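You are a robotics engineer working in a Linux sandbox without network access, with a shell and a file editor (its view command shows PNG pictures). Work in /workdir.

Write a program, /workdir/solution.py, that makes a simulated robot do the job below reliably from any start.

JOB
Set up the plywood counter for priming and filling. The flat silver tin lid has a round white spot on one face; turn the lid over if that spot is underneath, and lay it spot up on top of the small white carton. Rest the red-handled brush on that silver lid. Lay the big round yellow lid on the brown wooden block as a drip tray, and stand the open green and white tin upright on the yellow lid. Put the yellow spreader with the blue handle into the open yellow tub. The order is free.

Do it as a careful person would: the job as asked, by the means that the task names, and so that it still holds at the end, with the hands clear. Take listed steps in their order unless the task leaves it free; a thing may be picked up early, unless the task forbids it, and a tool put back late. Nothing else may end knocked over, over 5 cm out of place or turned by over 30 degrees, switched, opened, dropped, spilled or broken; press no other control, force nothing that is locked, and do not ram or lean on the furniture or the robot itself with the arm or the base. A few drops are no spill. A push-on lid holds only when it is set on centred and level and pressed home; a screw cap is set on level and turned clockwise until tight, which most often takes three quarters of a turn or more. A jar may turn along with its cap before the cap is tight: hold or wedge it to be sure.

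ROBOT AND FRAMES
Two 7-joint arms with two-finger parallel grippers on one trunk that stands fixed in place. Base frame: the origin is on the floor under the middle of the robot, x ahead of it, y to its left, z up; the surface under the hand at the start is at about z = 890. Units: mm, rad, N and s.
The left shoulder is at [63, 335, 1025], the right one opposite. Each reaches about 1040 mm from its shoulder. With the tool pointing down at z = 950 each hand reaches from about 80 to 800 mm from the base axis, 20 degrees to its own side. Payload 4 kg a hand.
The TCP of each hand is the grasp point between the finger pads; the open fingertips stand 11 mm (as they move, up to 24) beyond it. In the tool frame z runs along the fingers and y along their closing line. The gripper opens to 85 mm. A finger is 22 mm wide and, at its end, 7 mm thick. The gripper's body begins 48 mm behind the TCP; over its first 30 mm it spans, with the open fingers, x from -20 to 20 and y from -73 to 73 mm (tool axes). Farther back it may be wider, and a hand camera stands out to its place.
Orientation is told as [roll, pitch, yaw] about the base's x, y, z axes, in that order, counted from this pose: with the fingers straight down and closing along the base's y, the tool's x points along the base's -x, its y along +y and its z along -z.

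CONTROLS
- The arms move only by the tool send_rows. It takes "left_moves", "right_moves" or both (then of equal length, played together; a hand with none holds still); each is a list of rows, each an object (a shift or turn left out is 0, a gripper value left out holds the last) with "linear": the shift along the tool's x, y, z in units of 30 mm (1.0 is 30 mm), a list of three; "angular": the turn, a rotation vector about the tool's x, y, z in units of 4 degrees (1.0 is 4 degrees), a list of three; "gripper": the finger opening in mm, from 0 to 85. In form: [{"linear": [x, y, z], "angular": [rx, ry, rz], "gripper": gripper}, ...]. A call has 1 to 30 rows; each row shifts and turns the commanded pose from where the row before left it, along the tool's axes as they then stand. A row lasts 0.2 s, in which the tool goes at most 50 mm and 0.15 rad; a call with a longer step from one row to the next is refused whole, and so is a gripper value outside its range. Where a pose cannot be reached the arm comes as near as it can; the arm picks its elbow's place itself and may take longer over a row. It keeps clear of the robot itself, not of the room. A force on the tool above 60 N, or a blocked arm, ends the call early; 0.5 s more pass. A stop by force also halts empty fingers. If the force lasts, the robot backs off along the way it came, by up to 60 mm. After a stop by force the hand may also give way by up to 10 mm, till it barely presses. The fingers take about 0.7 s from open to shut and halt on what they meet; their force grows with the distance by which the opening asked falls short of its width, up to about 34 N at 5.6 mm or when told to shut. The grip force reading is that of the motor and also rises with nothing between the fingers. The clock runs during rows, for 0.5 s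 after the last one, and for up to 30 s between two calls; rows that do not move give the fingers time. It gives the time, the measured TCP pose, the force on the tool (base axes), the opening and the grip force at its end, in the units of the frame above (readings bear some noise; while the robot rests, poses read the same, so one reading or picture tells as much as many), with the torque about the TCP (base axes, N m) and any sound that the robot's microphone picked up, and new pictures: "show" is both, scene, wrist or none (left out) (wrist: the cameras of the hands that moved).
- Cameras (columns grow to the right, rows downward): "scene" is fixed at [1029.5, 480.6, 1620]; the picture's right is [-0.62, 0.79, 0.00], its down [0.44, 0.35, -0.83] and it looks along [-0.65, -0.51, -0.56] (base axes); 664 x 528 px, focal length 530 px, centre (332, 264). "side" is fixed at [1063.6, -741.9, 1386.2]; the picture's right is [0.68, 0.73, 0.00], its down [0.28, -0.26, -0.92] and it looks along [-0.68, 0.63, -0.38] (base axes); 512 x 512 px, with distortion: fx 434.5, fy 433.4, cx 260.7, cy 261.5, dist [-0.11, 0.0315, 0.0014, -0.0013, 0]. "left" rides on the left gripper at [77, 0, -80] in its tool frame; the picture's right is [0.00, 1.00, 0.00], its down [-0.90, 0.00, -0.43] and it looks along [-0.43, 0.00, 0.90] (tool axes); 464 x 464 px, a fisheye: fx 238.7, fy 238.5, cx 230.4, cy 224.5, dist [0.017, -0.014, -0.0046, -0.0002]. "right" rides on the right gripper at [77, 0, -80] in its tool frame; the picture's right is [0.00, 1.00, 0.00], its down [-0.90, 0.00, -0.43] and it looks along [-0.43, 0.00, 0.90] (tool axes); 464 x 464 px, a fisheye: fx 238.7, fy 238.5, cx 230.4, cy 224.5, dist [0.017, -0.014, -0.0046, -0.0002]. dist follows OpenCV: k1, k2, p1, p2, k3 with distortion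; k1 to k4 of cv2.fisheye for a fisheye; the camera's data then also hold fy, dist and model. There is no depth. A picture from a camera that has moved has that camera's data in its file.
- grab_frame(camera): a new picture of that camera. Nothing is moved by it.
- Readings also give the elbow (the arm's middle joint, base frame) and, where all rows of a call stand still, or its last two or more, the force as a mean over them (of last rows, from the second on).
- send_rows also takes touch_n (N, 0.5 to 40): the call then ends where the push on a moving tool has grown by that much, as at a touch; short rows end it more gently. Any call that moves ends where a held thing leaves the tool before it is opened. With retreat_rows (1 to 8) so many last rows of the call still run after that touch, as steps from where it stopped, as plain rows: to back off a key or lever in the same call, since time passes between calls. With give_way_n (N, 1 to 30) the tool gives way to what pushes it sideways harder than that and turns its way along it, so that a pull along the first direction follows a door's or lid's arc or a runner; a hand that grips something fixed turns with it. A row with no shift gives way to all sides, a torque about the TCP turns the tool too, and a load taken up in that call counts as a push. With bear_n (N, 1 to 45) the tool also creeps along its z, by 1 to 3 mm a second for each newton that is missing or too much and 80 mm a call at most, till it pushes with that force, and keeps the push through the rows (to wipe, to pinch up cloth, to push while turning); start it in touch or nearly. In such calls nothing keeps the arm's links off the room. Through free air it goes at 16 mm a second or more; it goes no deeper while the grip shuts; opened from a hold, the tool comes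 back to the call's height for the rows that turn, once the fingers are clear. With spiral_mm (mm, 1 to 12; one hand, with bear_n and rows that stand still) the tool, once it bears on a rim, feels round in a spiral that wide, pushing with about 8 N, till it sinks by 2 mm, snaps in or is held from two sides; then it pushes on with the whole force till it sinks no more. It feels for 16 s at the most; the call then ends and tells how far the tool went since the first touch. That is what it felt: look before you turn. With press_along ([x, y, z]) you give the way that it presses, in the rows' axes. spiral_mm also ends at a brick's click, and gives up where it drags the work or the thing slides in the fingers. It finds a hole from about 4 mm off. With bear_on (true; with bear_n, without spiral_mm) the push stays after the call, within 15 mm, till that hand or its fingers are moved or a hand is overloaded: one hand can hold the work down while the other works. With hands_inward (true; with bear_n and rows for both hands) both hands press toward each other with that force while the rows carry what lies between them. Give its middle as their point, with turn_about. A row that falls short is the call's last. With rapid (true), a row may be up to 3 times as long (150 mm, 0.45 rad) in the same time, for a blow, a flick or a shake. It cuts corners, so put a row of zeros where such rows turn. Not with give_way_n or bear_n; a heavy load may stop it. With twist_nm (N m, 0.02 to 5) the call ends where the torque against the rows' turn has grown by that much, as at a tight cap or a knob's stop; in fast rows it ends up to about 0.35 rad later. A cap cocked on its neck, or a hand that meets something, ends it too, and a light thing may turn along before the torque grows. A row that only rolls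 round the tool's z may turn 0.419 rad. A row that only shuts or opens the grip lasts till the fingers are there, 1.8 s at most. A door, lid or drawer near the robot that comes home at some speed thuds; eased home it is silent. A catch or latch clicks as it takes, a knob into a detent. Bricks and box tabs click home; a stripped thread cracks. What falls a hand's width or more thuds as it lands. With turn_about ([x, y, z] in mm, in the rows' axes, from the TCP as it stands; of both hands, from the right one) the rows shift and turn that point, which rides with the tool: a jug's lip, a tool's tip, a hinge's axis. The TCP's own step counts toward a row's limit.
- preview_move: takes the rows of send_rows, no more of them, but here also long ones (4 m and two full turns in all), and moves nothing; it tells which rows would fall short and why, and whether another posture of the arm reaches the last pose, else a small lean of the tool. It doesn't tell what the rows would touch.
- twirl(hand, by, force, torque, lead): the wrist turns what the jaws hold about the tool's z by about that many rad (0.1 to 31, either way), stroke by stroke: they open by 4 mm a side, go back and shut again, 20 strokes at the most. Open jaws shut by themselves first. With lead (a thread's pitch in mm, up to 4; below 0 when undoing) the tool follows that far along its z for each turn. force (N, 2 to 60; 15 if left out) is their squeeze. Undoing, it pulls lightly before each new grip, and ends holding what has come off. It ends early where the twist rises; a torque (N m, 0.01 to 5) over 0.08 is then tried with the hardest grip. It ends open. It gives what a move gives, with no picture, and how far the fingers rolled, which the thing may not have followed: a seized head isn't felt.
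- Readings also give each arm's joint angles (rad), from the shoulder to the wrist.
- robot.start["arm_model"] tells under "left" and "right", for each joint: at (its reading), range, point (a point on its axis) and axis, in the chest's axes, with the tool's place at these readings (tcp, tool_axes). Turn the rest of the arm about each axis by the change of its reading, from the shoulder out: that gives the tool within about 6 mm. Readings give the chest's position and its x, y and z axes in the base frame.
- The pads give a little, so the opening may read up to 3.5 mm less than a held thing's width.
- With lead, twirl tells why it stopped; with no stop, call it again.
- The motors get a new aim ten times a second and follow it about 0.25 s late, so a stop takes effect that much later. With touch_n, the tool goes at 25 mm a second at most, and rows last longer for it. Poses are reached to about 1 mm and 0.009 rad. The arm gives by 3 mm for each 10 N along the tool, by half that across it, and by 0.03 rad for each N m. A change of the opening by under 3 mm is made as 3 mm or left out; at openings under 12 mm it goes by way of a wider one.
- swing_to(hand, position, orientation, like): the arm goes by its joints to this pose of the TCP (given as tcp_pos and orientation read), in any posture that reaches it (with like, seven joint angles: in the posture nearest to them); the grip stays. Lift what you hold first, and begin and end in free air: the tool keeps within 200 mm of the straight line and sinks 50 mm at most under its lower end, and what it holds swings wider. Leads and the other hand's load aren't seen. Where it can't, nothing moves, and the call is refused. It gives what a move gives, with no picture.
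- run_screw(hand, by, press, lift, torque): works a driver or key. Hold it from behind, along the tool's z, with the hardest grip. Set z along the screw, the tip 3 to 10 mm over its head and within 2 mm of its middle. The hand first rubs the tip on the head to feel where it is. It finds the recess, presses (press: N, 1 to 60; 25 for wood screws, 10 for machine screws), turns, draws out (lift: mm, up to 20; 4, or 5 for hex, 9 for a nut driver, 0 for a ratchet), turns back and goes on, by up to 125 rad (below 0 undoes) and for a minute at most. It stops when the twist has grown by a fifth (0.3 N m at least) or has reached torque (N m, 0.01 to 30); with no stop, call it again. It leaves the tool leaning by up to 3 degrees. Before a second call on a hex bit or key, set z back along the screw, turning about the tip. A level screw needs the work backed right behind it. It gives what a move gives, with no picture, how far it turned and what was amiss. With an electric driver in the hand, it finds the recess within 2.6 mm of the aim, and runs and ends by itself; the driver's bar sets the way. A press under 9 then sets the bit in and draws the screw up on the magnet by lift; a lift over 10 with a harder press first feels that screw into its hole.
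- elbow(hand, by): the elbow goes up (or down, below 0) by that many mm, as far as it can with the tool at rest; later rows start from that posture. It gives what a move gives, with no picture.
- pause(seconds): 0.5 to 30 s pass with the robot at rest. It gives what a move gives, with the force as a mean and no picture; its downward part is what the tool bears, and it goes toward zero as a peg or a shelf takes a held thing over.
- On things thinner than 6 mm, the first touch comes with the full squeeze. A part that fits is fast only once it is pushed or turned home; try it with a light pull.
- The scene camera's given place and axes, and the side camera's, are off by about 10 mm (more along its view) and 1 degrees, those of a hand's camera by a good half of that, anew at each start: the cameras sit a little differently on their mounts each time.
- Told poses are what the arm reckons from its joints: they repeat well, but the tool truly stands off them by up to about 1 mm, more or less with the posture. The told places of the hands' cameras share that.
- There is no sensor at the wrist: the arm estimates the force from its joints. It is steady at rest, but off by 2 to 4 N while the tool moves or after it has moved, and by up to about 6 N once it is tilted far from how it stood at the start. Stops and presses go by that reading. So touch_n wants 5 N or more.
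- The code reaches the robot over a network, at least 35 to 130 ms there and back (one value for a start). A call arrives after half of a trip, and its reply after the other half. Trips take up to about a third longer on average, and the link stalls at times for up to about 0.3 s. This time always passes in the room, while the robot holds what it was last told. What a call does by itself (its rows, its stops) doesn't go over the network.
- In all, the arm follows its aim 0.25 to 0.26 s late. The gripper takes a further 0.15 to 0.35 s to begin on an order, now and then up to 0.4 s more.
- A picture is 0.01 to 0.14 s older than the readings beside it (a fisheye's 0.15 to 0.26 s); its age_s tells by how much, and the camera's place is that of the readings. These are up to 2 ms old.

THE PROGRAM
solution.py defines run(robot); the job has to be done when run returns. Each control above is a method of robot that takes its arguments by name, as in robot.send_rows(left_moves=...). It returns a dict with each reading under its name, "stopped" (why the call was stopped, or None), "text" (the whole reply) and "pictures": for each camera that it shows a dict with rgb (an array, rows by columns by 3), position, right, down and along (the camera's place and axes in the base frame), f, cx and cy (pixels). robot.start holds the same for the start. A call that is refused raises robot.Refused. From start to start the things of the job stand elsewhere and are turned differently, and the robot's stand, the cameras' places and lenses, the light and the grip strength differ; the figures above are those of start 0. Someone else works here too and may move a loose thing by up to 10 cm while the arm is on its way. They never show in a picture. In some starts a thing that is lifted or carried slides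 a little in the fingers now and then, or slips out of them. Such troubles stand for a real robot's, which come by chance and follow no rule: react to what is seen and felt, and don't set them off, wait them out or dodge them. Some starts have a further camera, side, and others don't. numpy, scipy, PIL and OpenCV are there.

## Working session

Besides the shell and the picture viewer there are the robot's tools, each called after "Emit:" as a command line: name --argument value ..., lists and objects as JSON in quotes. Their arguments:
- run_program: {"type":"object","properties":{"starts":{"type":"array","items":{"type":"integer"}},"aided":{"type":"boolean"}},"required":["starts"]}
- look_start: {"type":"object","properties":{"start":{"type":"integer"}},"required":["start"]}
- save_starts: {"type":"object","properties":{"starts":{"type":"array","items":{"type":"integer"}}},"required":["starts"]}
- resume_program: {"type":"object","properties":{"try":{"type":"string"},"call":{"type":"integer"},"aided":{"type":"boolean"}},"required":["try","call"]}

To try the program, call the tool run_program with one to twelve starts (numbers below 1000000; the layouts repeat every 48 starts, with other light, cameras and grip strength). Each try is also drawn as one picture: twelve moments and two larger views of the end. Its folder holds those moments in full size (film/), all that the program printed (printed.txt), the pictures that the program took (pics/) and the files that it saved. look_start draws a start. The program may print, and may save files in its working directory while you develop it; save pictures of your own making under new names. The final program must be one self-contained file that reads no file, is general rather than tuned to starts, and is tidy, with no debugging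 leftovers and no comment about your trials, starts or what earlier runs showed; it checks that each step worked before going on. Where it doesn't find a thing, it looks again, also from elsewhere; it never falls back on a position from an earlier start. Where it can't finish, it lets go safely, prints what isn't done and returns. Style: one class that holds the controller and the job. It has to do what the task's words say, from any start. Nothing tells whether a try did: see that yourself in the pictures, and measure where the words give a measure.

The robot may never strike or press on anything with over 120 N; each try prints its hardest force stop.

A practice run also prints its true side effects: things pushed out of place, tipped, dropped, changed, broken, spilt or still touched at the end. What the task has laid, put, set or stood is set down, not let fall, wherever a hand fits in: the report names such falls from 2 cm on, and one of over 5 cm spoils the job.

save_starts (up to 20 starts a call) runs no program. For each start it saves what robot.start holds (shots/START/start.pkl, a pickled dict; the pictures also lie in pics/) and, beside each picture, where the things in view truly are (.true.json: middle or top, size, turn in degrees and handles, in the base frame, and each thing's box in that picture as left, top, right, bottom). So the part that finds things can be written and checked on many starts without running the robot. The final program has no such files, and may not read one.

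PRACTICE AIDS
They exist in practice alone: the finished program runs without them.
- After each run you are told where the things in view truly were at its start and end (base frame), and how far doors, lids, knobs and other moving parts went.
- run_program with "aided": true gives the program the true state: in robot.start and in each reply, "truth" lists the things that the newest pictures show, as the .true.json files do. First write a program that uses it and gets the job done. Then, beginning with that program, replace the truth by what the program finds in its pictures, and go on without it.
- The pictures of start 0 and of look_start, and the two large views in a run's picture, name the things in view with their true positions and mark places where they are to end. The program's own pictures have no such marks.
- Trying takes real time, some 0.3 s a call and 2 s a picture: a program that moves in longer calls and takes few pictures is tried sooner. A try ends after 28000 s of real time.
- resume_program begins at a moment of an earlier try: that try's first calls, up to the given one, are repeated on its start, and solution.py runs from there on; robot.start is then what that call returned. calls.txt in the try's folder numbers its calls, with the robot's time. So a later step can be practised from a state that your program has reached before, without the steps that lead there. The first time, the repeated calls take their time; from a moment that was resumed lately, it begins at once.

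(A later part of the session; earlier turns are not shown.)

```bash
cd /workdir && cat src/head.py && cat src/motion.py
```

```text
"""Sets up the counter for priming and filling.

The hand cameras find the things. Both lids are too wide for the jaws, so each is slid
over an edge of the counter and taken by its faces. The tin is carried by its wall, the
brush by its ferrule and the spreader by its handle. Every step is looked at again before the next.
Units are mm, N and, for headings, dips and rolls, degrees. A pose is a 4 x 4 matrix.
"""
from types import SimpleNamespace

import cv2
import numpy as np
from scipy import ndimage
from scipy.sparse.csgraph import dijkstra
from scipy.spatial.transform import Rotation

HANDS = ("left", "right")
TOP = 890.0
DEPTH = 900.0
UP = np.array([0.0, 0.0, 1.0])
TOOL_AT_ZERO = np.diag([-1.0, 1.0, -1.0])
WRIST = 309.0

# Half length, half width and height. A thing's pose is at the middle of its underside.
SIZE = {
    "tub": (91.0, 91.0, 178.0),
    "block": (100.0, 80.0, 27.0),
    "yellow lid": (97.0, 97.0, 21.0),
    "tin": (52.0, 52.0, 70.0),
    "carton": (47.5, 47.5, 110.0),
    "silver lid": (56.0, 56.0, 9.0),
    "spreader": (82.5, 32.0, 16.0),
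    "brush": (102.5, 19.0, 14.0),
}
ROUND = ("silver lid", "yellow lid", "tin", "tub")
LIDS = ("silver lid", "yellow lid")
GOAL = {"yellow lid": "block", "tin": "yellow lid", "spreader": "tub",
        "silver lid": "carton", "brush": "silver lid"}
# Where along its length a tool is gripped, and how wide each thing is in the jaws.
GRIP_AT = {"spreader": -62.0, "brush": 39.0}
WIDTH = {"silver lid": 9.0, "yellow lid": 21.0, "tin": 6.0, "brush": 38.0, "spreader": 24.0}
# The openings with which the jaws take a thing and leave it, and how deep they bite a lid.
GAPE = {"silver lid": 52.0, "yellow lid": 70.0, "tin": 42.0, "brush": 68.0, "spreader": 60.0}
RELEASE = {"silver lid": 35.0, "yellow lid": 47.0, "tin": 22.0, "brush": 54.0, "spreader": 40.0}
BITE = 22.0
# Jaws that shut to less than this hold nothing.
EMPTY = 1.5
# Places of the left hand (mirrored for the right) from which it looks: position, heading,
# dip and roll. It waits at the last of them.
LOOKOUTS = [((350, 170, 1260), 0, 90, 0), ((480, 200, 1240), -90, 72, 180),
            ((620, 230, 1240), 0, 68, 180), ((330, 400, 1240), -50, 60, 180)]
# How far a fit may move a thing: three shifts and three turns.
LEVEL = (30, 30, 0.02, 0.01, 0.01, 20)
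LOOSE = (30, 30, 20, 15, 15, 20)

# Log ratios of red to green and of green to blue, against those of the bare counter.
COLOURS = {"pale": (-0.02, -0.01), "brown": (0.15, 0.26), "yellow": (0.19, 0.85),
           "red": (0.55, 0.02), "blue": (-0.4, -0.5), "green": (-0.25, 0.05)}
# The convex parts of each thing, in the order of the search: colours and shape. A round
# shape is a lower and an upper radius. A flat one is x and half width at each of its ends.
# The last two numbers are the heights of the underside and the top.
PARTS = {
    "tub": [("yellow", (80, 91, 0, 178))],
    "yellow lid": [("yellow", (97, 97, 0, 21))],
    "block": [("brown", (-100, 80, 100, 80, 0, 27))],
    "tin": [("grey green dark", (52, 52, 0, 70)), ("grey", (52, 52, 69, 70))],
    "carton": [("grey blue dark", (-47.5, 47.5, 47.5, 47.5, 0, 110))],
    "silver lid": [("grey", (56, 56, 0, 9))],
    "spreader": [("blue", (-82.5, 12, 8, 12, 2, 14)), ("yellow", (8, 12, 82.5, 32, 7, 9))],
    "brush": [("red", (-102.5, 10.5, 26, 10.5, 2, 11)), ("brown", (57, 19, 102.5, 19, 3, 11))],
    "counter": [("wood", (0, 440, DEPTH, 440, 0, 0))],
}


class CounterJob:
    """The controller of both arms and the job that they do."""

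    def __init__(self, robot):
        self.robot = robot
        self.now = robot.start
        self.random = np.random.default_rng(0)
        self.arms = {hand: self.read_arm(hand) for hand in HANDS}
        self.held = {hand: None for hand in HANDS}
        self.rest = {hand: (self.joints(hand), self.tool(hand)) for hand in HANDS}
        self.things = {}
        self.missing = set()
        self.handled = set()
        self.spot_up = False
        self.clutter = []
        self.counter = None
        self.mounts = {camera: np.eye(4) for camera in robot.start["pictures"]}
        self.white = {}
        self.views = []

    # ---------------------------------------------------------------- geometry

    @staticmethod
    def towards(heading):
        angle = np.radians(heading)
        return np.stack([np.cos(angle), np.sin(angle), np.zeros_like(angle)], -1)

    @staticmethod
    def bearing(vector):
        return float(np.degrees(np.arctan2(vector[1], vector[0])))

    @staticmethod
    def pose(position, axes=np.eye(3)):
        result = np.eye(4)
        result[:3, :3], result[:3, 3] = axes, position
        return result

    @staticmethod
    def turn(axis, degrees):
        cos, sin = np.cos(np.radians(degrees)), np.sin(np.radians(degrees))
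        first, second = {"x": (1, 2), "y": (2, 0), "z": (0, 1)}[axis]
        result = np.eye(3)
        result[first, first] = result[second, second] = cos
        result[first, second], result[second, first] = -sin, sin
        return result

    def flat(self, position, heading=0.0):
        return self.pose(position, self.turn("z", heading))

    def aim(self, heading, dip, roll):
        """Tool axes. The camera is below the tool at roll 0 and above it at roll 180."""
        return self.turn("z", heading) @ self.turn("y", 90 + dip) @ self.turn("z", roll)

    def shifted(self, pose, shift):
        return self.pose(pose[:3, 3] + shift, pose[:3, :3])

    @staticmethod
    def apply(pose, points):
        return points @ np.swapaxes(pose[..., :3, :3], -1, -2) + pose[..., None, :3, 3]

    @staticmethod
    def between(first, last, shares):
        """Poses on the straight way from first to last; the shares run along axis -3."""
        shares = np.asarray(shares)[:, None]
        delta = np.swapaxes(first[..., :3, :3], -1, -2) @ last[..., :3, :3]
        spin = Rotation.from_matrix(delta.reshape(-1, 3, 3)).as_rotvec()[:, None] * shares
        result = np.repeat(first[..., None, :, :], len(shares), -3)
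        result[..., :3, :3] @= Rotation.from_rotvec(spin.reshape(-1, 3)).as_matrix().reshape(
            result[..., :3, :3].shape)
        result[..., :3, 3] += shares * (last - first)[..., None, :3, 3]
        return result

    def ring(self, radius, height, count):
        return radius * self.towards(np.arange(count) * 360.0 / count) + height * UP

    def at(self, name):
        return self.things[name][:3, 3]

    def heading(self, name):
        return self.bearing(self.things[name][:3, 0])

    def top_of(self, name):
        return self.at(name) + SIZE[name][2] * self.things[name][:3, 2]

    def tilt(self, name):
        return np.degrees(np.arccos(min(1, abs(self.things[name][2, 2]))))

    def rests_on(self, name, base, within):
        """Whether a thing lies on the top of another, within this distance of its middle."""
        if name not in self.things or base not in self.things:
            return False
        offset = self.at(name) - self.top_of(base)
        return np.hypot(*offset[:2]) < within and abs(offset[2]) < 14

    def covered(self, name):
        """Whether the thing that belongs on this one has been put there."""
        return any(self.rests_on(other, name, SIZE[name][0]) for other in GOAL if GOAL[other] == name)

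    # -------------------------------------------------------------- kinematics

    def read_arm(self, hand):
        model = self.now["arm_model"][hand]
        chest = self.pose(self.now["chest position"], np.array(self.now["chest axes"]).T)
        points = self.apply(chest, np.array(model["point"] + [model["tcp"]]))
        axes = np.array(model["axis"]) @ chest[:3, :3].T
        axes /= np.linalg.norm(axes, axis=1, keepdims=True)
        cross = np.array([np.cross(np.eye(3), axis) for axis in axes])
        tool = Rotation.from_matrix(chest[:3, :3] @ np.array(model["tool_axes"]).T).as_matrix()
        low, high = np.array(model["range"]).T
        return SimpleNamespace(at=np.array(model["at"]), low=low, high=high, points=points,
                               axes=axes, cross=cross, cross2=cross @ cross, tool=tool)

    def forward(self, hand, joints):
        """Tool poses, joint points and joint axes for a batch of postures."""
        arm = self.arms[hand]
        change = (np.atleast_2d(joints) - arm.at)[..., None, None]
        turns = np.eye(3) + np.sin(change) * arm.cross + (1 - np.cos(change)) * arm.cross2
        frame = np.tile(np.eye(3), (len(change), 1, 1))
        points, axes = [np.tile(arm.points[0], (len(change), 1))], []
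        for joint, link in enumerate(np.diff(arm.points, axis=0)):
            axes.append(frame @ arm.axes[joint])
            frame = frame @ turns[:, joint]
            points.append(points[-1] + frame @ link)
        tools = np.tile(np.eye(4), (len(change), 1, 1))
        tools[:, :3, :3], tools[:, :3, 3] = frame @ arm.tool, points[-1]
        return tools, np.stack(points[:-1], 1), np.stack(axes, 1)

    def inverse(self, hand, targets, joints, rounds=5):
        """The postures near the given ones that reach the targets, and which of them do."""
        arm = self.arms[hand]
        for _ in range(rounds):
            tools, points, axes = self.forward(hand, joints)
            delta = targets[:, :3, :3] @ np.swapaxes(tools[:, :3, :3], 1, 2)
            error = np.hstack([(targets - tools)[:, :3, 3] / 300,
                               Rotation.from_matrix(delta).as_rotvec()])
            lever = np.cross(axes, tools[:, None, :3, 3] - points) / 300
            columns = np.concatenate([lever, axes], 2)
            square = np.swapaxes(columns, 1, 2) @ columns + 0.002 * np.eye(6)
            step = (columns @ np.linalg.solve(square, error[..., None]))[..., 0]
            step *= np.minimum(1, 0.6 / (np.abs(step).max(1, keepdims=True) + 1e-9))
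            joints = np.clip(joints + step, arm.low + 0.08, arm.high - 0.08)
        return joints, np.linalg.norm(error, axis=1) < 0.006

    def all_postures(self, hand, targets):
        """Rough postures for each target: the elbow all round, shoulder and wrist both ways."""
        tool, points, axes = (part[0] for part in self.forward(hand, np.zeros(7)))
        straight = np.column_stack([np.cross(axes[3], UP), axes[3], UP])
        signs = np.sign([axis @ straight[:, 2 - n % 2] for n, axis in enumerate(axes)])
        upper, fore = np.linalg.norm(points[[3, 5]] - points[[1, 3]], axis=1)
        line = targets[:, :3, 3] - WRIST * targets[:, :3, 2] - points[1]
        length = np.linalg.norm(line, axis=1)[:, None, None]
        line = line[:, None] / length
        level = np.cross(UP, line) / np.linalg.norm(line[..., :2], axis=-1, keepdims=True)
        swivel = self.towards(np.arange(-135, 136, 9.0))
        hinge = swivel[:, :1] * level + swivel[:, 1:2] * np.cross(line, level)
        lift = np.arccos(np.clip((upper ** 2 + length ** 2 - fore ** 2) / (2 * upper * length), -1, 1))
        limb = np.cos(lift) * line + np.sin(lift) * np.cross(line, hinge)
        lower = (length * line - upper * limb) / fore
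        frames = [np.stack([np.cross(hinge, z), hinge, z], -1) for z in (limb, lower)]
        bend = np.arccos(np.clip((limb * lower).sum(-1, keepdims=True), -1, 1))
        hand_frame = targets[:, None, :3, :3] @ tool[:3, :3].T @ straight

        def both_ways(axes):
            angles = np.stack([np.arctan2(axes[..., 1, 2], axes[..., 0, 2]),
                               np.arccos(np.clip(axes[..., 2, 2], -1, 1)),
                               np.arctan2(axes[..., 2, 1], -axes[..., 2, 0])], -1)
            return angles, angles * (1, -1, 1) - np.copysign((np.pi, 0, np.pi), angles)

        return signs * np.concatenate(
            [np.concatenate([shoulder, bend, wrist], -1)
             for shoulder in both_ways(straight.T @ frames[0])
             for wrist in both_ways(np.swapaxes(frames[1], -1, -2) @ hand_frame)], 1)

    def joints(self, hand):
        return np.array(self.now[hand + "_joint angles"])

    def width(self, hand):
        return self.now[hand + "_width"]

    def tool(self, hand):
        axes = Rotation.from_euler("xyz", self.now[hand + "_orientation"]).as_matrix()
        return self.pose(self.now[hand + "_tcp_pos"], axes @ TOOL_AT_ZERO)

    @staticmethod
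    def other(hand):
        return HANDS[1 - HANDS.index(hand)]

    # --------------------------------------------------------------- clearance

    @staticmethod
    def tip(width):
        """How far the fingertips stand beyond the TCP at this opening."""
        return np.sqrt(57 ** 2 - (width / 2 - 7) ** 2) - 33.4

    def on_corner(self, point, axes, width):
        """The tool pose that puts the lowest part of the fingertips on this point."""
        across = np.clip(-6 * axes[2, :2], -1, 1) * [11, width / 2 + 7]
        return self.pose(point - axes @ [*across, self.tip(width)], axes)

    def hand_balls(self, width):
        """Balls (x, y, z, radius) in the tool frame that fill the hand and its cameras."""
        half, tip = width / 2, self.tip(width)
        link = np.array([7, half + 18, tip - 50, 11])
        knuckle = np.array([7, 52 + 0.09 * width, -68 - 0.2 * width, 11])
        quarter = [(7.5, half + 3.5, tip - 3.5, 3.5), link, (link + knuckle) / 2, knuckle,
                   *[(4.5, half + 6.5, tip - back, 6.5) for back in (12, 24, 35)]]
        balls = [np.multiply(ball, (x, y, 1, 1))
                 for ball in quarter for x in (1, -1) for y in (1, -1)]
        balls += [(0, y, z, 20) for y in (-22, 22) for z in (-68, -90)]
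        balls += [(0, 0, -118, 38), (0, 0, -150, 39), (0, 0, -190, 42), (0, 0, -230, 43),
                  (0, 0, -270, 50), (0, 0, -WRIST, 55), (-45, 0, -92, 16), (-45, 0, -113, 16),
                  (78, 0, -100, 24), (55, -25, -163, 26), (55, 25, -163, 26)]
        return np.array(balls, float)

    def thing_balls(self, name):
        length, breadth, height = SIZE[name]
        if name == "tin":
            radius = 12.0
            points = np.vstack([self.ring(length - radius, z, 10) for z in (12, 35, 58)])
        elif name in LIDS:
            radius = height / 2
            points = np.vstack([self.ring(share * (length - radius), radius, count)
                                for share, count in ((1, 24), (0.55, 10), (0, 1))])
        else:
            radius = height / 2
            points = [(x, 0, radius) for x in np.linspace(-1, 1, 11) * (length - radius)]
            points += [(length - radius, y * (breadth - radius), radius) for y in (-1, 1)]
        return np.column_stack([points, np.full(len(points), radius)])

    def load_balls(self, width, load):
        """The balls of the hand, followed by those of what it holds."""
        if load is None:
            return self.hand_balls(width)
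        balls = self.thing_balls(load.name)
        balls[:, :3] = self.apply(load.hold, balls[:, :3])
        return np.vstack([self.hand_balls(width), balls])

    @staticmethod
    def link_balls(points):
        shares = np.array([0.25, 0.5, 0.75, 1.0])[:, None]
< truncated lines 314-355 >
...,
                self.solid(self.flat((-60, 0, 700)), (42, 42, 800), 0),
                self.solid(self.flat((-560, 0, 0)), (500, 5, 2000)),
                self.solid(self.flat((-30, 0, 1460)), (100, 130, 160))] + feet

    def distance(self, points, solids):
        """From each point to the nearest solid; below zero inside one."""
        result = np.full(points.shape[:-1], 1e4)
        for inward, half, circle in solids:
            local = np.abs(points @ inward[:3, :3].T + inward[:3, 3])
            if circle is not None:
                local[..., 0] = np.abs(np.hypot(local[..., 0], local[..., 1]) - circle)
                local[..., 1] = 0
            local -= half
            outside = np.sqrt((np.maximum(local, 0) ** 2).sum(-1))
            result = np.minimum(result, outside + np.minimum(local.max(-1), 0))
        return result

    def inside(self, points):
        """How far the points lie within the counter's near and left edges."""
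        local = (points - self.counter.frame[:3, 3]) @ self.counter.frame[:3, :3]
        return np.minimum(local[..., 0], -local[..., 1])

    def hand_gap(self, tools, balls, solids):
        points = self.apply(tools, balls[:, :3])
        return (self.distance(points, solids) - balls[:, 3]).min(-1)

    def arm_gap(self, hand, joints, balls, solids):
        """The room left between the arm's links and the solids, and all of it and the robot."""
        tools, points, _ = self.forward(hand, joints)
        links, radii = self.link_balls(points)
        coarse = np.vstack([[(0, 0, -10, 42), (0, 45, -60, 36), (0, -45, -60, 36)],
                            balls[balls[:, 3] > 21], balls[len(self.hand_balls(0)):][::2]])
        ends = self.apply(tools, coarse[:, :3])
        every = np.concatenate([links[:, 2:], ends], 1)
        sizes = np.concatenate([radii[2:], coarse[:, 3]])
        others = self.arm_balls(self.other(hand), *self.rest[self.other(hand)])
        others = others[(others[:, 3] > 10) | (np.arange(len(others)) % 4 == 0)]
        apart = np.sqrt(np.maximum(
            (every ** 2).sum(-1)[..., None] + (others[:, :3] ** 2).sum(-1)
            - 2 * every @ others[:, :3].T, 0))
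        own = np.linalg.norm(ends[:, :, None] - links[:, None, :4], axis=-1)
        return np.min([(self.distance(links[:, 1:7], solids) - radii[1:7]).min(1) - 10,
                       (self.distance(every, self.body_solids()) - sizes).min(1),
                       (apart - sizes[:, None] - others[:, 3]).min((1, 2)) - 25,
                       (own - coarse[:, 3, None] - radii[:4]).min((1, 2))], 0)

    # ---------------------------------------------------------------- planning

    def choose(self, hand, options, width, touch=(), carry_from=None):
        """Of options (cost, poses, note), the best that the arm can follow, with its first
        posture. Only the fingers may come into the things that touch names. With a load, the
        arm keeps close to the posture that it carries it from."""
        if not options:
            return None
        keys = np.array([option[1] for option in options])
        legs = [self.between(keys[:, n], keys[:, n + 1], (1 / 3, 2 / 3, 1))
                for n in range(keys.shape[1] - 1)]
        paths = np.concatenate([keys[:, :1]] + legs, 1)
        wrists = paths[..., :3, 3] - WRIST * paths[..., :3, 2]
        reach = np.linalg.norm(wrists - self.arms[hand].points[1], axis=-1)
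        usable = np.flatnonzero((reach.min(1) > 265) & (reach.max(1) < 728))
        balls = self.hand_balls(width)
        body = balls[:, 3] > 10
        gaps = np.minimum(self.hand_gap(paths[usable], balls[body], self.solids()),
                          self.hand_gap(paths[usable], balls[~body], self.solids(touch))).min(1)
        costs = np.array([options[n][0] for n in usable]) + np.clip(23 - gaps, 0, None) / 10
        costs += np.clip(reach.max(1)[usable] - 690, 0, None) / 30
        order = [n for n in np.argsort(costs) if gaps[n] > 3 and np.isfinite(costs[n])]
        best = None
        for start in range(0, min(len(order), 300), 15):
            batch = order[start:start + 15]
            if best and best.cost < costs[batch[0]] + 1.5:
                break
            postures, strain = self.postures(hand, paths[usable[batch]], balls, carry_from)
            total = strain + costs[batch]
            winner = int(np.argmin(total))
            if np.isfinite(total[winner]) and (best is None or total[winner] < best.cost):
                _, poses, note = options[usable[batch[winner]]]
                best = SimpleNamespace(hand=hand, cost=total[winner], joints=postures[winner],
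                                       poses=poses, width=width, note=note)
        return best

    def strain(self, hand, joints, balls, solids):
        """How awkward each posture is; endless where it is at a stop or touches something."""
        arm = self.arms[hand]
        slack = np.minimum(joints - arm.low, arm.high - joints).min(1)
        result, free = np.full(len(joints), np.inf), slack > 0.13
        if free.any():
            gap = self.arm_gap(hand, joints[free], balls, solids)
            result[free] = np.where(gap > 15, np.clip(60 - gap, 0, None) / 25, np.inf)
        return result + 6 * np.clip(0.5 - slack, 0, None)

    def postures(self, hand, paths, balls, carry_from, tries=8):
        """For each path the posture to begin it in, and how awkward the arm gets on it."""
        present, toll = (self.joints(hand), 0.3) if carry_from is None else (carry_from, 0.9)
        solids = self.solids()
        rough = [self.all_postures(hand, paths[:, step]) for step in (0, paths.shape[1] // 2)]
        rating = np.max([self.strain(hand, joints.reshape(-1, 7), balls, solids)
                         for joints in rough], 0).reshape(len(paths), -1)
        rating = np.minimum(rating, 50) + toll * np.linalg.norm(rough[0] - present, axis=2)
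        rating += 0.5 * self.random.random(rating.shape)
        seeds = np.take_along_axis(rough[0], np.argsort(rating)[:, :tries, None], 1)
        seeds[:, -1] = present
        paths = np.repeat(paths, tries, 0)
        first, valid = self.inverse(hand, paths[:, 0], seeds.reshape(-1, 7), 10)
        worst, joints = np.where(valid, 0, np.inf), first.copy()
        for step in range(paths.shape[1]):
            alive = np.flatnonzero(np.isfinite(worst))
            if len(alive):
                joints[alive], valid = self.inverse(hand, paths[alive, step], joints[alive])
                strain = self.strain(hand, joints[alive], balls, solids)
                worst[alive] = np.maximum(worst[alive], np.where(valid, strain, np.inf))
        worst = (worst + toll * np.linalg.norm(first - present, axis=1)).reshape(-1, tries)
        pick = np.arange(len(worst)), worst.argmin(1)
        return first.reshape(-1, tries, 7)[pick], worst[pick]

    def route(self, hand, goal, margin):
        """A clear way in joint space, as a list of legs. A load stays low over the counter and
        away from its edges and the open vessels, and the tin stays upright."""
        arm, start, load = self.arms[hand], self.joints(hand), self.held[hand]
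        balls, solids = self.load_balls(self.width(hand), load), self.solids()
        ends = np.array([start, goal])
        first_tool, last_tool = self.forward(hand, ends)[0]

        def room(joints):
            tools = self.forward(hand, joints)[0]
            gaps = [self.hand_gap(tools, balls, solids), self.arm_gap(hand, joints, balls, solids)]
            if load:
                middle = (tools @ load.hold)[:, :3, 3]
                height = max((tool @ load.hold)[2, 3] for tool in (first_tool, last_tool))
                gaps += [self.inside(middle) / 2.5, (height + 250 - middle[:, 2]) / 5]
                gaps += [np.hypot(*(middle - self.at(name))[:, :2].T) - SIZE[name][0]
                         for name in ("tub", "tin")
                         if name in self.things and name not in (load.name, GOAL[load.name])]
            return np.array(gaps)

        spare = room(ends) - 2

        def leg(first, last):
            """The postures from first towards last as far as they are clear, and if all are."""
            count = int(np.abs(last - first).max() / 0.05) + 2
            joints, valid = np.linspace(first, last, count), np.ones(count, bool)
            if load and load.name == "tin":
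                tools = self.forward(hand, joints)[0]
                tilted = tools[:, :3, :3] @ first_tool[2, :3]
                spin = np.cross(tilted, UP)
                spin *= (np.arccos(np.clip(tilted[:, 2], -1, 1))
                         / (np.linalg.norm(spin, axis=1) + 1e-9))[:, None]
                tools[:, :3, :3] = Rotation.from_rotvec(spin).as_matrix() @ tools[:, :3, :3]
                joints, valid = self.inverse(hand, tools, joints)
                valid[1:] &= np.abs(np.diff(joints, axis=0)).max(1) < 0.15
            away = np.abs(joints[:, None] - ends).max(2)
            valid &= (room(joints) > np.minimum((spare[:, None] + 30 * away).min(2), margin)).all(0)
            valid[0] = True
            return (joints, True) if valid.all() else (joints[:np.argmin(valid)], False)

        legs = self.connect(start, goal, leg, arm.low + 0.15, arm.high - 0.15)
        if legs is None:
            return None
        for _ in range(50 if len(legs) > 1 else 0):
            points = [(n, k) for n, part in enumerate(legs) for k in range(len(part))]
            (a, i), (b, k) = (points[n] for n in np.sort(self.random.choice(len(points), 2)))
            if a < b:
                cut, clear = leg(legs[a][i], legs[b][k])
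                if clear:
                    legs[a:b + 1] = [part for part in (legs[a][:i + 1], cut, legs[b][k:])
                                     if len(part) > 1]
        return legs

    def connect(self, start, goal, leg, low, high):
        """Grows a tree of legs from each end until the two meet."""
        direct, clear = leg(start, goal)
        if clear:
            return [direct]
        trees = [[(start, None, None)], [(goal, None, None)]]

        def grow(tree, target):
            nearest = int(np.argmin([np.abs(node[0] - target).sum() for node in tree]))
            part, whole = leg(tree[nearest][0], target)
            if len(part) > 2 or whole:
                tree.append((part[-1], nearest, part))
                return True, whole
            return False, False

        def branch(tree):
            node, parts = tree[-1], []
            while node[1] is not None:
                parts.append(node[2])
                node = tree[node[1]]
            return parts

        for count in range(1000):
            ours, theirs = trees[count % 2], trees[1 - count % 2]
            centre = start + self.random.random() * (goal - start)
            if count % 4 > 1:
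                centre = ours[self.random.integers(len(ours))][0]
            target = np.clip(centre + self.random.normal(0, min(1.2, 0.3 + count / 200), 7),
                             low, high)
            if grow(ours, target)[0] and grow(theirs, ours[-1][0])[1]:
                return branch(trees[0])[::-1] + [part[::-1] for part in branch(trees[1])]
        return None

    # ------------------------------------------------------------------ moving

    def command(self, control, **arguments):
        """Calls a control of the robot and keeps its readings. False if stopped or refused."""
        try:
            reply = getattr(self.robot, control)(**arguments)
        except self.robot.Refused:
            return False
        self.now = {**self.now, **reply}
        return not reply["stopped"]

    def swing(self, hand, joints):
        tool = self.forward(hand, joints)[0][0]
        axes = tool[:3, :3] @ TOOL_AT_ZERO
        yaw = np.arctan2(axes[1, 0], axes[0, 0])
        rest = self.turn("z", -np.degrees(yaw)) @ axes
        angles = [np.arctan2(-rest[1, 2], rest[1, 1]), np.arctan2(-rest[2, 0], rest[0, 0]), yaw]
        return self.command("swing_to", hand=hand, position=tool[:3, 3].tolist(),
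                            orientation=np.array(angles).tolist(), like=joints.tolist())

    def waypoints(self, hand, leg):
        """As few postures of a leg as keep the swings between them on it."""
        result, first = [], 0
        places = self.forward(hand, leg)[0][:, :3, 3]
        while first < len(leg) - 1:
            last = first + 1
            while last + 1 < len(leg):
                part = slice(first, last + 2)
                count = last + 2 - first
                bent = np.abs(leg[part] - np.linspace(leg[first], leg[last + 1], count)).max()
                bow = places[part] - np.linspace(places[first], places[last + 1], count)
                if bent > 0.025 or np.abs(bow).max() > 40:
                    break
                last += 1
            result.append(leg[last])
            first = last
        return result

    def travel(self, plan):
        """Takes the arm through free air to where a plan begins."""
        hand = plan.hand
        for _ in range(3):
            if np.abs(self.joints(hand) - plan.joints).max() < 0.06:
                return self.move(hand, plan.poses[:1])
            legs = self.route(hand, plan.joints, 35) or self.route(hand, plan.joints, 14)
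            if legs is None:
                return False
            if all(self.swing(hand, joints) and self.still_holds(hand)
                   for leg in legs for joints in self.waypoints(hand, leg)):
                return self.move(hand, plan.poses[:1]) if self.miss(hand, plan.poses[0]) > 8 else True
            if not self.still_holds(hand):
                return False
        return False

    def miss(self, hand, pose):
        return np.linalg.norm(self.tool(hand)[:3, 3] - pose[:3, 3])

    def move(self, hand, poses, step=25.0, **manner):
        """Moves the tool in straight lines through the poses. False if it didn't get there."""
        rows, last = [], self.tool(hand)
        for pose in poses:
            angle = Rotation.from_matrix(last[:3, :3].T @ pose[:3, :3]).magnitude()
            count = int(max(np.linalg.norm(pose[:3, 3] - last[:3, 3]), 300 * angle) / step) + 1
            for following in self.between(last, pose, np.arange(1, count + 1) / count):
                delta = np.linalg.inv(last) @ following
                spin = Rotation.from_matrix(delta[:3, :3]).as_rotvec(degrees=True)
                rows.append({"linear": (delta[:3, 3] / 30).tolist(), "angular": (spin / 4).tolist()})
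                last = following
        return all(self.command("send_rows", **{hand + "_moves": rows[n:n + 30]}, **manner)
                   for n in range(0, len(rows), 30)) and self.miss(hand, last) < 10

    def jaws(self, hand, opening):
        if opening == 0 or abs(self.width(hand) - opening) > 3:
            self.command("send_rows", **{hand + "_moves": [{"gripper": float(opening)}]})

    def still_holds(self, hand):
        return self.held[hand] is None or self.width(hand) > EMPTY
```

```bash
cd /workdir && sed -n 138,190p src/motion.py
```

```text
        return np.vstack([self.hand_balls(width), balls])

    @staticmethod
    def link_balls(points):
        shares = np.array([0.25, 0.5, 0.75, 1.0])[:, None]
        upper = points[:, 1:2] + shares * (points[:, 3:4] - points[:, 1:2])
        fore = points[:, 3:4] + shares * (points[:, 5:6] - points[:, 3:4])
        return np.concatenate([upper, fore], 1), np.array([52, 50, 55, 66, 52, 46, 50, 55.0])

    def arm_balls(self, hand, joints, tool):
        """Where the whole arm is in this posture, in the base frame."""
        links, radii = self.link_balls(self.forward(hand, joints)[1])
        balls = self.hand_balls(self.width(hand))
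        balls[:, :3] = self.apply(tool, balls[:, :3])
        return np.vstack([np.column_stack([links[0], radii]), balls])

    def solid(self, pose, size, circle=None):
        """A box, or with circle a disc or a tube of that middle radius, standing on the pose."""
        middle = self.shifted(pose, pose[:3, 2] * size[2] / 2)
        return np.linalg.inv(middle), np.array([size[0], size[1], size[2] / 2]), circle

    def thing_solid(self, name):
        length, breadth, height = SIZE[name]
        if name in ("tub", "tin"):
            wall = 5 if name == "tub" else 3
            return self.solid(self.things[name], (wall, wall, height), length + 1 - wall)
        return self.solid(self.things[name], SIZE[name], 0 if name in ROUND else None)

    def solids(self, skip=()):
        """The counter, the worktop and wall on its right, and all that stands on it."""
        gone = {load.name for load in self.held.values() if load} | set(skip)
        result = [self.thing_solid(name) for name in self.things if name not in gone]
        if self.counter is None:
            return result + [self.solid(self.flat((1170, 0, 0)), (1000, 900, TOP + 200))]
        frame, span = self.counter.frame, self.counter.span
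        if "counter" not in gone:
            result.append(self.solid(frame @ self.flat((1000, -1000, -900)), (1000, 1000, 900)))
        for start, height in ((span, 45), (span + 170, 250), (span + 330, 2000)):
            side = frame @ self.flat((0, -start - 1000, -900))
            result.append(self.solid(side, (3000, 1000, 900 + height)))
        return result + self.clutter

    def body_solids(self):
        """The robot's plate, mast, head and arm feet, and a fence that no arm crosses behind."""
        feet = [self.solid(self.flat((*arm.points[0, :2], 700)), (50, 50, 380), 0)
                for arm in self.arms.values()]
        return [self.solid(self.flat((32, 0, 0)), (135, 465, 745)),
                self.solid(self.flat((-60, 0, 700)), (42, 42, 800), 0),
                self.solid(self.flat((-560, 0, 0)), (500, 5, 2000)),
                self.solid(self.flat((-30, 0, 1460)), (100, 130, 160))] + feet

    def distance(self, points, solids):
        """From each point to the nearest solid; below zero inside one."""
```

```bash
cd /workdir && cat src/job.py
```

```text
    # ------------------------------------------------------- plans for the job

    def grips(self, name):
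        """The ways to hold a thing: a cost and the tool's pose in the thing's frame."""
        radius, _, height = SIZE[name]
        width = WIDTH[name]
        if name in LIDS:
            position = (BITE - radius - self.tip(width), 0, height / 2 + 1)
            return [(0, self.pose(position, self.aim(0, 0, roll))) for roll in (90, 270)]
        result = []
        for dip in (35, 45, 58, 70, 80, 90, 100, 110, 122, 135, 145):
            for roll in (0, 180):
                axes = self.aim(0, dip, roll)
                if name == "tin":
                    lean = abs(axes[0, 2])
                    position = np.array([0, radius - 2.5 - 2 * lean, height - 9]) - 4 * axes[:, 2]
                    result.append((((dip - 90) / 35) ** 2, self.pose(position, axes)))
                else:
                    result.append((((dip - 90) / 55) ** 2,
                                   self.on_corner(np.array([GRIP_AT[name], 0, -0.5]), axes, width)))
        return result

    def pick_paths(self, name, pose, grip):
        """Costs and paths that come down to this grip on a thing at this pose, and lift it."""
        pivot = self.flat((GRIP_AT.get(name, 0), 0, 0))
        for turn in range(0, 360, 20) if name == "tin" else (0, -15, 15, -30, 30):
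            tool = pose @ pivot @ self.flat((0, 0, 0), turn) @ np.linalg.inv(pivot) @ grip
            above = self.shifted(tool, 45 * UP)
            yield 0 if name == "tin" else (turn / 17) ** 2, [above, tool, above]

    def scoop_paths(self, name, pose, grip):
        """The same for a lid's overhanging rim. A tool that dips pinches the rim askew and
        raises it until the lid lies along the pads."""
        radius, _, height = SIZE[name]
        for heading in range(0, 360, 10):
            bitten = pose[:3, 3] - (radius - BITE) * self.towards(heading)
            if bitten[2] < TOP + 60 and self.inside(bitten) > -5:
                continue
            far = self.flat(pose[:3, 3] + radius * self.towards(heading), heading)
            for dip in (0, 20, 32, 45):
                axes = self.turn("y", dip)
                tool = self.pose((0, 0, 0), axes) @ self.flat((radius, 0, 0)) @ grip
                askew = axes[:, 2] * ((BITE * axes[0, 2] + height) / axes[0, 0] - height) / 2
                arc = [far @ self.shifted(tool, (1 - share) ** 2 * askew
                                          + self.turn("y", share * dip) @ (-2 * radius, 0, 0))
                       for share in (0, 0.33, 0.67, 1)]
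                yield (dip / 27) ** 2, [self.shifted(arc[0], -40 * arc[0][:3, 2]), *arc,
                                 self.shifted(arc[-1], 30 * UP)]

    def plan_pick(self, hand, name, places):
        """The best grip at one of the numbered places (cost, pose), counting the way on from there."""
        grips, paths = self.grips(name), self.scoop_paths if name in LIDS else self.pick_paths
        options = [(cost + toll + extra, path, SimpleNamespace(kind=kind, place=index))
                   for kind, (cost, grip) in enumerate(grips)
                   for index, (toll, place) in places.items() for extra, path in paths(name, place, grip)]
        below = [other for other in self.things if self.top_of(other)[2] < self.at(name)[2] + 5]
        touch = [name] if name in LIDS else [name, "counter", *below]
        onward = {}
        while True:
            plan = self.choose(hand, [(cost + onward.get(note.kind, 0), path, note)
                                      for cost, path, note in options], GAPE[name], touch)
            if plan is None:
                return None
            plan.hold = np.linalg.inv(grips[plan.note.kind][1])
            if name == "silver lid" and not self.spot_up:
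                plan.hold = plan.hold @ self.pose(SIZE[name][2] * UP, self.turn("x", 180))
            if plan.note.kind in onward:
                return plan
            ending = self.plan_place(hand, name, plan.hold, plan.joints)
            onward[plan.note.kind] = max(ending.cost - 3, 0) if ending else np.inf
            if onward[plan.note.kind] < 0.7:
                return plan

    def goal_poses(self, name):
        """Costs and poses at which a thing is where the job wants it."""
        length, _, height = SIZE[name]
        base = GOAL[name]
        for heading in range(0, 360, 15):
            frame = self.flat(self.at(base), heading)
            if name == "spreader":
                for slope, ahead in ((35, 63), (42, 58), (48, 56), (55, 42), (55, 28)):
                    axes = self.turn("y", slope)
                    yield ((slope - 35) / 7,
                           frame @ self.pose((ahead, 0, 7) - axes @ (length, 0, height / 2), axes))
            else:
                middle = 8 if name == "brush" else 0
                for back in (0, 12, 24) if name == "tin" else (0,):
                    yield back / 8, frame @ self.flat((-middle - back, 0, SIZE[base][2]))

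    def free_poses(self, name):
        """Costs and poses at which a thing can lie free on the counter within easy reach."""
        points = self.grid(TOP, 40.0).reshape(-1, 3)
        points = points[self.on_counter(points, SIZE[name][0] + 20)]
        gaps = self.distance(points + 5 * UP, self.solids([name, "counter"])) - SIZE[name][0]
        costs = np.linalg.norm(points[:, :2] - (430, self.at(GOAL[name])[1] / 3), axis=1) / 100
        costs += np.clip(40 - gaps, 0, None) / 20 + 100 * (gaps < 0)
        for index in np.argsort(costs)[:8]:
            for heading in range(0, 360, 30) if gaps[index] > 0 else ():
                yield costs[index] + self.random.random(), self.flat(points[index], heading)

    def lid_paths(self, name, target, hold):
        """The far rim is set down first; the near one then slides off the sloping finger."""
        radius, opening = SIZE[name][0], RELEASE[name]
        grip = np.linalg.inv(hold)
        frame = self.flat(target[:3, 3], self.bearing(target[:3, :3] @ grip[:3, 2]))
        level = np.linalg.inv(frame) @ target @ grip
        least = np.degrees(np.arcsin(((opening - WIDTH[name]) / 2 + 8) / (2 * radius - BITE)))
        for slope in (least, least + 7, least + 14):
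            down = (frame @ self.pose((radius, 0, 2), self.turn("y", slope))
                    @ self.flat((-radius, 0, 0)) @ level)
            axes = self.turn("y", max(28, slope + 10)) @ level[:3, :3]
            under, out = (frame @ self.on_corner(np.array([bite - radius, 0, 2.5]), axes, opening)
                          for bite in (BITE - 5, -25))
            yield ((slope - least) / 7,
                   [self.shifted(down, 35 * UP), down, under, out, self.shifted(out, 70 * UP)])

    def tub_paths(self, target, hold):
        """The blade goes in first. A steeper way in takes less reach."""
        blade = self.flat((SIZE["spreader"][0], 0, 0))
        inward = (self.at("tub") - (target @ blade)[:3, 3]) * (0.6, 0.6, 0)
        down = target @ np.linalg.inv(hold)
        for steeper in (0, 18, 36):
            entry = self.shifted(target @ blade @ self.pose((0, 0, 0), self.turn("y", steeper)),
                                 inward + 200 * UP) @ np.linalg.inv(hold @ blade)
            yield steeper / 30, [entry, down, *self.between(down, entry, (0.33, 0.67, 1))]

    def plan_place(self, hand, name, hold, joints, aside=False):
        """The best way to set a thing down at its goal or, failing that, on the counter."""
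        options, base = [], "counter" if aside else GOAL[name]
        for cost, target in self.free_poses(name) if aside else self.goal_poses(name):
            down = target @ np.linalg.inv(hold)
            above = self.shifted(down, 40 * UP)
            paths = (self.lid_paths(name, target, hold) if name in LIDS else
                     self.tub_paths(target, hold) if base == "tub" else [(0, [above, down, above])])
            options += [(cost + extra + 10 * aside, path, SimpleNamespace(place=target, aside=aside))
                        for extra, path in paths]
        touch = [name] if base == "tub" else [name, base]
        plan = self.choose(hand, options, RELEASE[name], touch, joints)
        return plan if plan or aside else self.plan_place(hand, name, hold, joints, True)

    def slide_map(self, name):
        """Places for a lid, the present one first, and the costs of the free legs between them."""
        radius, inset = SIZE[name][0], 0.4 * SIZE[name][0]
        solids, cells = self.solids([name, "counter"]), self.grid(TOP + 4)
        room = self.distance(cells, solids) - radius
        steps = inset + np.arange(0, 800, 35.0)
        nodes = self.apply(self.counter.frame, np.array(
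            [(x, -y, 0) for x in steps for y in steps if max(x, y) > radius]))
        nodes = np.vstack([self.at(name), nodes[self.distance(nodes + 4 * UP, solids) > radius + 3]])
        lengths = np.linalg.norm(nodes[:, None] - nodes, axis=2)
        first, last = np.nonzero((lengths > 0) & (lengths < 330))
        ways = (np.linspace(nodes[first], nodes[last], 30) - cells[0, 0])[..., :2]
        gaps = ndimage.map_coordinates(room, ways.T / 4, order=1, mode="nearest")
        tolls = 1 + (np.clip(20 - gaps, 0, None) ** 2).mean(1) / 30
        costs = np.zeros_like(lengths)
        costs[first, last] = ((0.7 + tolls * lengths[first, last] / 300)
                              * (gaps.min(1) > np.minimum(gaps[:, 0] - 1.5, 2)))
        return nodes, costs

    def plan_slide(self, hand, name, legs):
        """The best way to press on a thing with shut fingers and slide it along one of the legs."""
        tips = [(((90 - dip) / 35) ** 2, self.on_corner(5 * UP, self.aim(heading, dip, 180), 0))
                for dip in (90, 75, 62, 50, 40) for heading in range(0, 360, 15)]
        options = []
        for cost, end in legs:
            way = (end - self.at(name)) * (1, 1, 0)
            for lead in (0, 30) if name in LIDS and self.inside(end) > 60 else (0,):
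                points = (np.linspace(self.top_of(name), end + SIZE[name][2] * UP, 4)
                          + lead * way / np.linalg.norm(way))
                path = [points[0] + 45 * UP, *points, points[-1] + 45 * UP]
                options += [(cost + lead / 30 + extra, [self.shifted(tip, point) for point in path], end)
                            for extra, tip in tips]
        return self.choose(hand, options, 0, [name])

    def slide_towards(self, name, nodes, costs, targets):
        """A plan for the next leg to the nearest target: the best leg, else any that gains."""
        rest = dijkstra(costs.T, indices=targets, min_only=True)
        ends = np.flatnonzero((costs[0] > 0) & (rest < rest[0] - 0.05))
        ends = ends[np.argsort((costs[0] + rest)[ends])]
        short = ends[np.linalg.norm(nodes[ends] - nodes[0], axis=1) < 100]
        for group in (ends[:1], [*ends[1:30:5], *short[:6]]):
            legs = [(costs[0, end] + rest[end] - rest[0], nodes[end]) for end in group]
            plan = self.either_hand(self.plan_slide, name, legs)
            if plan:
                return plan
        return None

    def slide_free(self, name, reach):
        """A plan for the next leg to some free place within this distance of the robot."""
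        nodes, costs = self.slide_map(name)
        free = ((self.distance(nodes + 4 * UP, self.solids([name, "counter"])) > SIZE[name][0] + 15)
                & (np.hypot(*nodes[:, :2].T) < reach) & self.on_counter(nodes, SIZE[name][0]))
        return self.slide_towards(name, nodes, costs, np.flatnonzero(free)) if free.any() else None

    def either_hand(self, planner, *arguments):
        """The better of the two hands' plans."""
        plans = [planner(hand, *arguments) for hand in HANDS]
        return min(filter(None, plans), key=lambda plan: plan.cost, default=None)

    def leans_on(self, name):
        """Whether the silver lid lies with its rim up on this thing."""
        return ("silver lid" in self.things and self.tilt("silver lid") > 5 and self.distance(
            self.at("silver lid"), [self.thing_solid(name)]) < SIZE["silver lid"][0] + 3)

    def next_step(self, name):
        """What to do next to bring a thing to its goal: an action, what it acts on, its plan."""
        for hand in HANDS:
            if self.held[hand]:
                return self.place, name, self.plan_place(hand, name, self.held[hand].hold, self.joints(hand))
        raised = self.at(name)[2] > TOP + 60
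        if raised or name not in LIDS:
            plan = self.either_hand(self.plan_pick, name, {0: (0, self.things[name])})
            if plan or raised or name == "tin":
                return self.pick, name, plan
            return self.slide, name, self.slide_free(name, 650)
        if name == "yellow lid" and (self.leans_on(name) or self.leans_on(GOAL[name])):
            return self.slide, "silver lid", self.slide_free("silver lid", 950)
        nodes, costs = self.slide_map(name)
        totals = dijkstra(costs, indices=0)
        at_edge = np.flatnonzero(np.isfinite(totals) & (self.inside(nodes) < 0.65 * SIZE[name][0]))
        places = {node: (totals[node] + 2 * (node > 0), self.flat(nodes[node])) for node in at_edge
                  if node or self.tilt(name) < 5}
        plan = self.either_hand(self.plan_pick, name, places)
        if plan is None or plan.note.place == 0:
            return self.pick, name, plan
        return self.slide, name, self.slide_towards(name, nodes, costs, [plan.note.place])

    # ------------------------------------------------------------ doing the job

    def slide(self, name, plan):
        hand, (above, start, *_, clear) = plan.hand, plan.poses
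        way = (plan.note - self.at(name)) * (1, 1, 0)
        touched = (self.move(hand, [above, self.shifted(start, 6 * UP)])
                   and not self.move(hand, [self.shifted(start, -15 * UP)], step=3, touch_n=6))
        tool = self.tool(hand)
        if touched:
            self.move(hand, [self.shifted(tool, way * (1 + 2 / np.linalg.norm(way)))],
                      step=3 if self.tilt(name) > 5 else 10, bear_n=6, press_along=(-tool[2, :3]).tolist())
            middle = self.at(name) + (self.tool(hand) - tool)[:3, 3]
            self.things[name] = self.flat((*middle[:2], TOP), self.heading(name))
        self.move(hand, [self.pose((*self.tool(hand)[:2, 3], clear[2, 3]), clear[:3, :3])])
        return touched

    def reach_gently(self, hand, start, end):
        """Goes straight from start to end, by touch on the last 45 mm. Returns what is left."""
        share = max(0, 1 - 45 / np.linalg.norm((end - start)[:3, 3]))
        if self.move(hand, [start, *self.between(start, end, [share])], step=15):
            for _ in range(2):
                if self.miss(hand, end) > 4:
                    self.move(hand, [end], step=3, touch_n=6)
        return self.miss(hand, end)

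    def pick(self, name, plan):
        hand, (start, grip, *arc, lifted) = plan.hand, plan.poses
        if self.reach_gently(hand, start, grip) < 12:
            self.jaws(hand, 0)
            self.handled.add(name)
            if self.move(hand, arc, step=6) and -5 < self.width(hand) - WIDTH[name] < 8:
                width = self.width(hand)
                self.move(hand, [lifted], step=10)
                if self.width(hand) > np.clip(width - 2, EMPTY, 6.2) and self.miss(hand, lifted) < 10:
                    self.held[hand] = SimpleNamespace(name=name, hold=plan.hold)
                    return True
            if self.width(hand) > EMPTY:
                self.move(hand, [grip], step=3, touch_n=6)
            self.jaws(hand, plan.width)
        self.move(hand, [start], step=10)
        return False

    def place(self, name, plan):
        hand, (above, down, *leaving) = plan.hand, plan.poses
        early = 12 if name in LIDS else 35
        if self.reach_gently(hand, above, down) > early or not self.still_holds(hand):
            self.move(hand, [above], step=10)
            return False
        self.jaws(hand, plan.width)
        self.held[hand], self.things[name] = None, plan.note.place
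        return self.move(hand, leaving, step=8)

    def go_to(self, plan):
        """Gets the other arm out of the way, and this one to where its plan begins."""
        self.park(self.other(plan.hand))
        if not self.held[plan.hand]:
            self.jaws(plan.hand, plan.width)
        return self.travel(plan)

    def let_go(self, hand):
        """Sets down what the hand still holds, on a free place or else straight below."""
        load = self.held[hand]
        if self.still_holds(hand):
            plan = self.plan_place(hand, load.name, load.hold, self.joints(hand), aside=True)
            if plan and self.go_to(plan):
                self.place(load.name, plan)
        if self.held[hand]:
            tool = self.tool(hand)
            if self.still_holds(hand):
                self.move(hand, [self.shifted(tool, (TOP - tool[2, 3]) * UP)], step=5, touch_n=6)
            self.jaws(hand, RELEASE[load.name])
            self.move(hand, [self.shifted(self.tool(hand), -50 * tool[:3, 2])], step=10)
            self.held[hand] = None
            self.things.pop(load.name)

    def still_there(self, names, hand):
        """Looks, and tells whether these things are still found and the hand has kept its load."""
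        return not set(names) & set(self.look()) and self.still_holds(hand)

    def amend(self, plan, anchor, things, hold):
        """Lets a plan follow small changes of the thing it goes to, and of the load, since they
        stood as given. False if anything has moved too far for that."""
        load = self.held[plan.hand]
        slip = hold @ np.linalg.inv(load.hold) if load else np.eye(4)
        if anchor in GRIP_AT:
            change = self.things[anchor] @ np.linalg.inv(things[anchor])
        else:
            change = self.pose(self.at(anchor) - things[anchor][:3, 3])
        poses = [change @ pose @ slip for pose in plan.poses]
        shifts = [self.at(name) - pose[:3, 3] for name, pose in things.items()
                  if not load or name != load.name]
        if (np.linalg.norm(shifts, axis=1).max() > 15
                or np.abs(np.subtract(poses, plan.poses) * (200, 200, 200, 1)).max() > 15):
            return False
        plan.poses = poses
        return True

    def bring(self, name):
        """Step by step: plans, goes to where the step begins, looks, acts and looks again."""
        picks = 0
        for _ in range(14):
            action, subject, plan = self.next_step(name)
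            picks += action == self.pick
            if plan is None or picks > 4:
                break
            load, needed = self.held[plan.hand], (subject, GOAL[name])
            before = dict(self.things), load and load.hold
            if not (self.go_to(plan) and self.still_there(needed, plan.hand)):
                break
            if not self.amend(plan, GOAL[name] if load else subject, *before):
                continue
            if not action(subject, plan):
                break
            if action != self.pick and not self.still_there(needed, plan.hand):
                break
            if action == self.place and not plan.note.aside:
                return self.done(name)
        for hand in HANDS:
            if self.held[hand]:
                self.let_go(hand)
        return False

    def done(self, name):
        if name == "spreader":
            return (name in self.things and "tub" in self.things
                    and np.hypot(*(self.at(name) - self.at("tub"))[:2]) < SIZE["tub"][0] - 15)
        return (self.rests_on(name, GOAL[name], 35) and self.tilt(name) < 12
                and (name != "silver lid" or self.spot_up))

    def ready(self, name):
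        """Whether a thing still has to go to its goal, and can go now."""
        base = GOAL[name]
        return (name in self.things and base in self.things and not self.done(name)
                and (base not in GOAL or self.done(base)) and not self.covered(name))

    def work(self):
        attempts = dict.fromkeys(GOAL, 0)
        while True:
            self.search()
            worked = None
            while worked is not False:
                waiting = [name for name in GOAL if self.ready(name) and attempts[name] < 9]
                if not waiting:
                    break
                name = min(waiting, key=attempts.get)
                attempts[name] += 1
                worked = self.bring(name)
            if worked is None:
                break
        for name, base in GOAL.items():
            missing = [thing for thing in (name, base) if thing not in self.things]
            if not self.done(name):
                print(f"Not done: the {name} is not in its place at the {base}."
                      + "".join(f" The {thing} was not found on the counter." for thing in missing))


def run(robot):
    CounterJob(robot).work()
```

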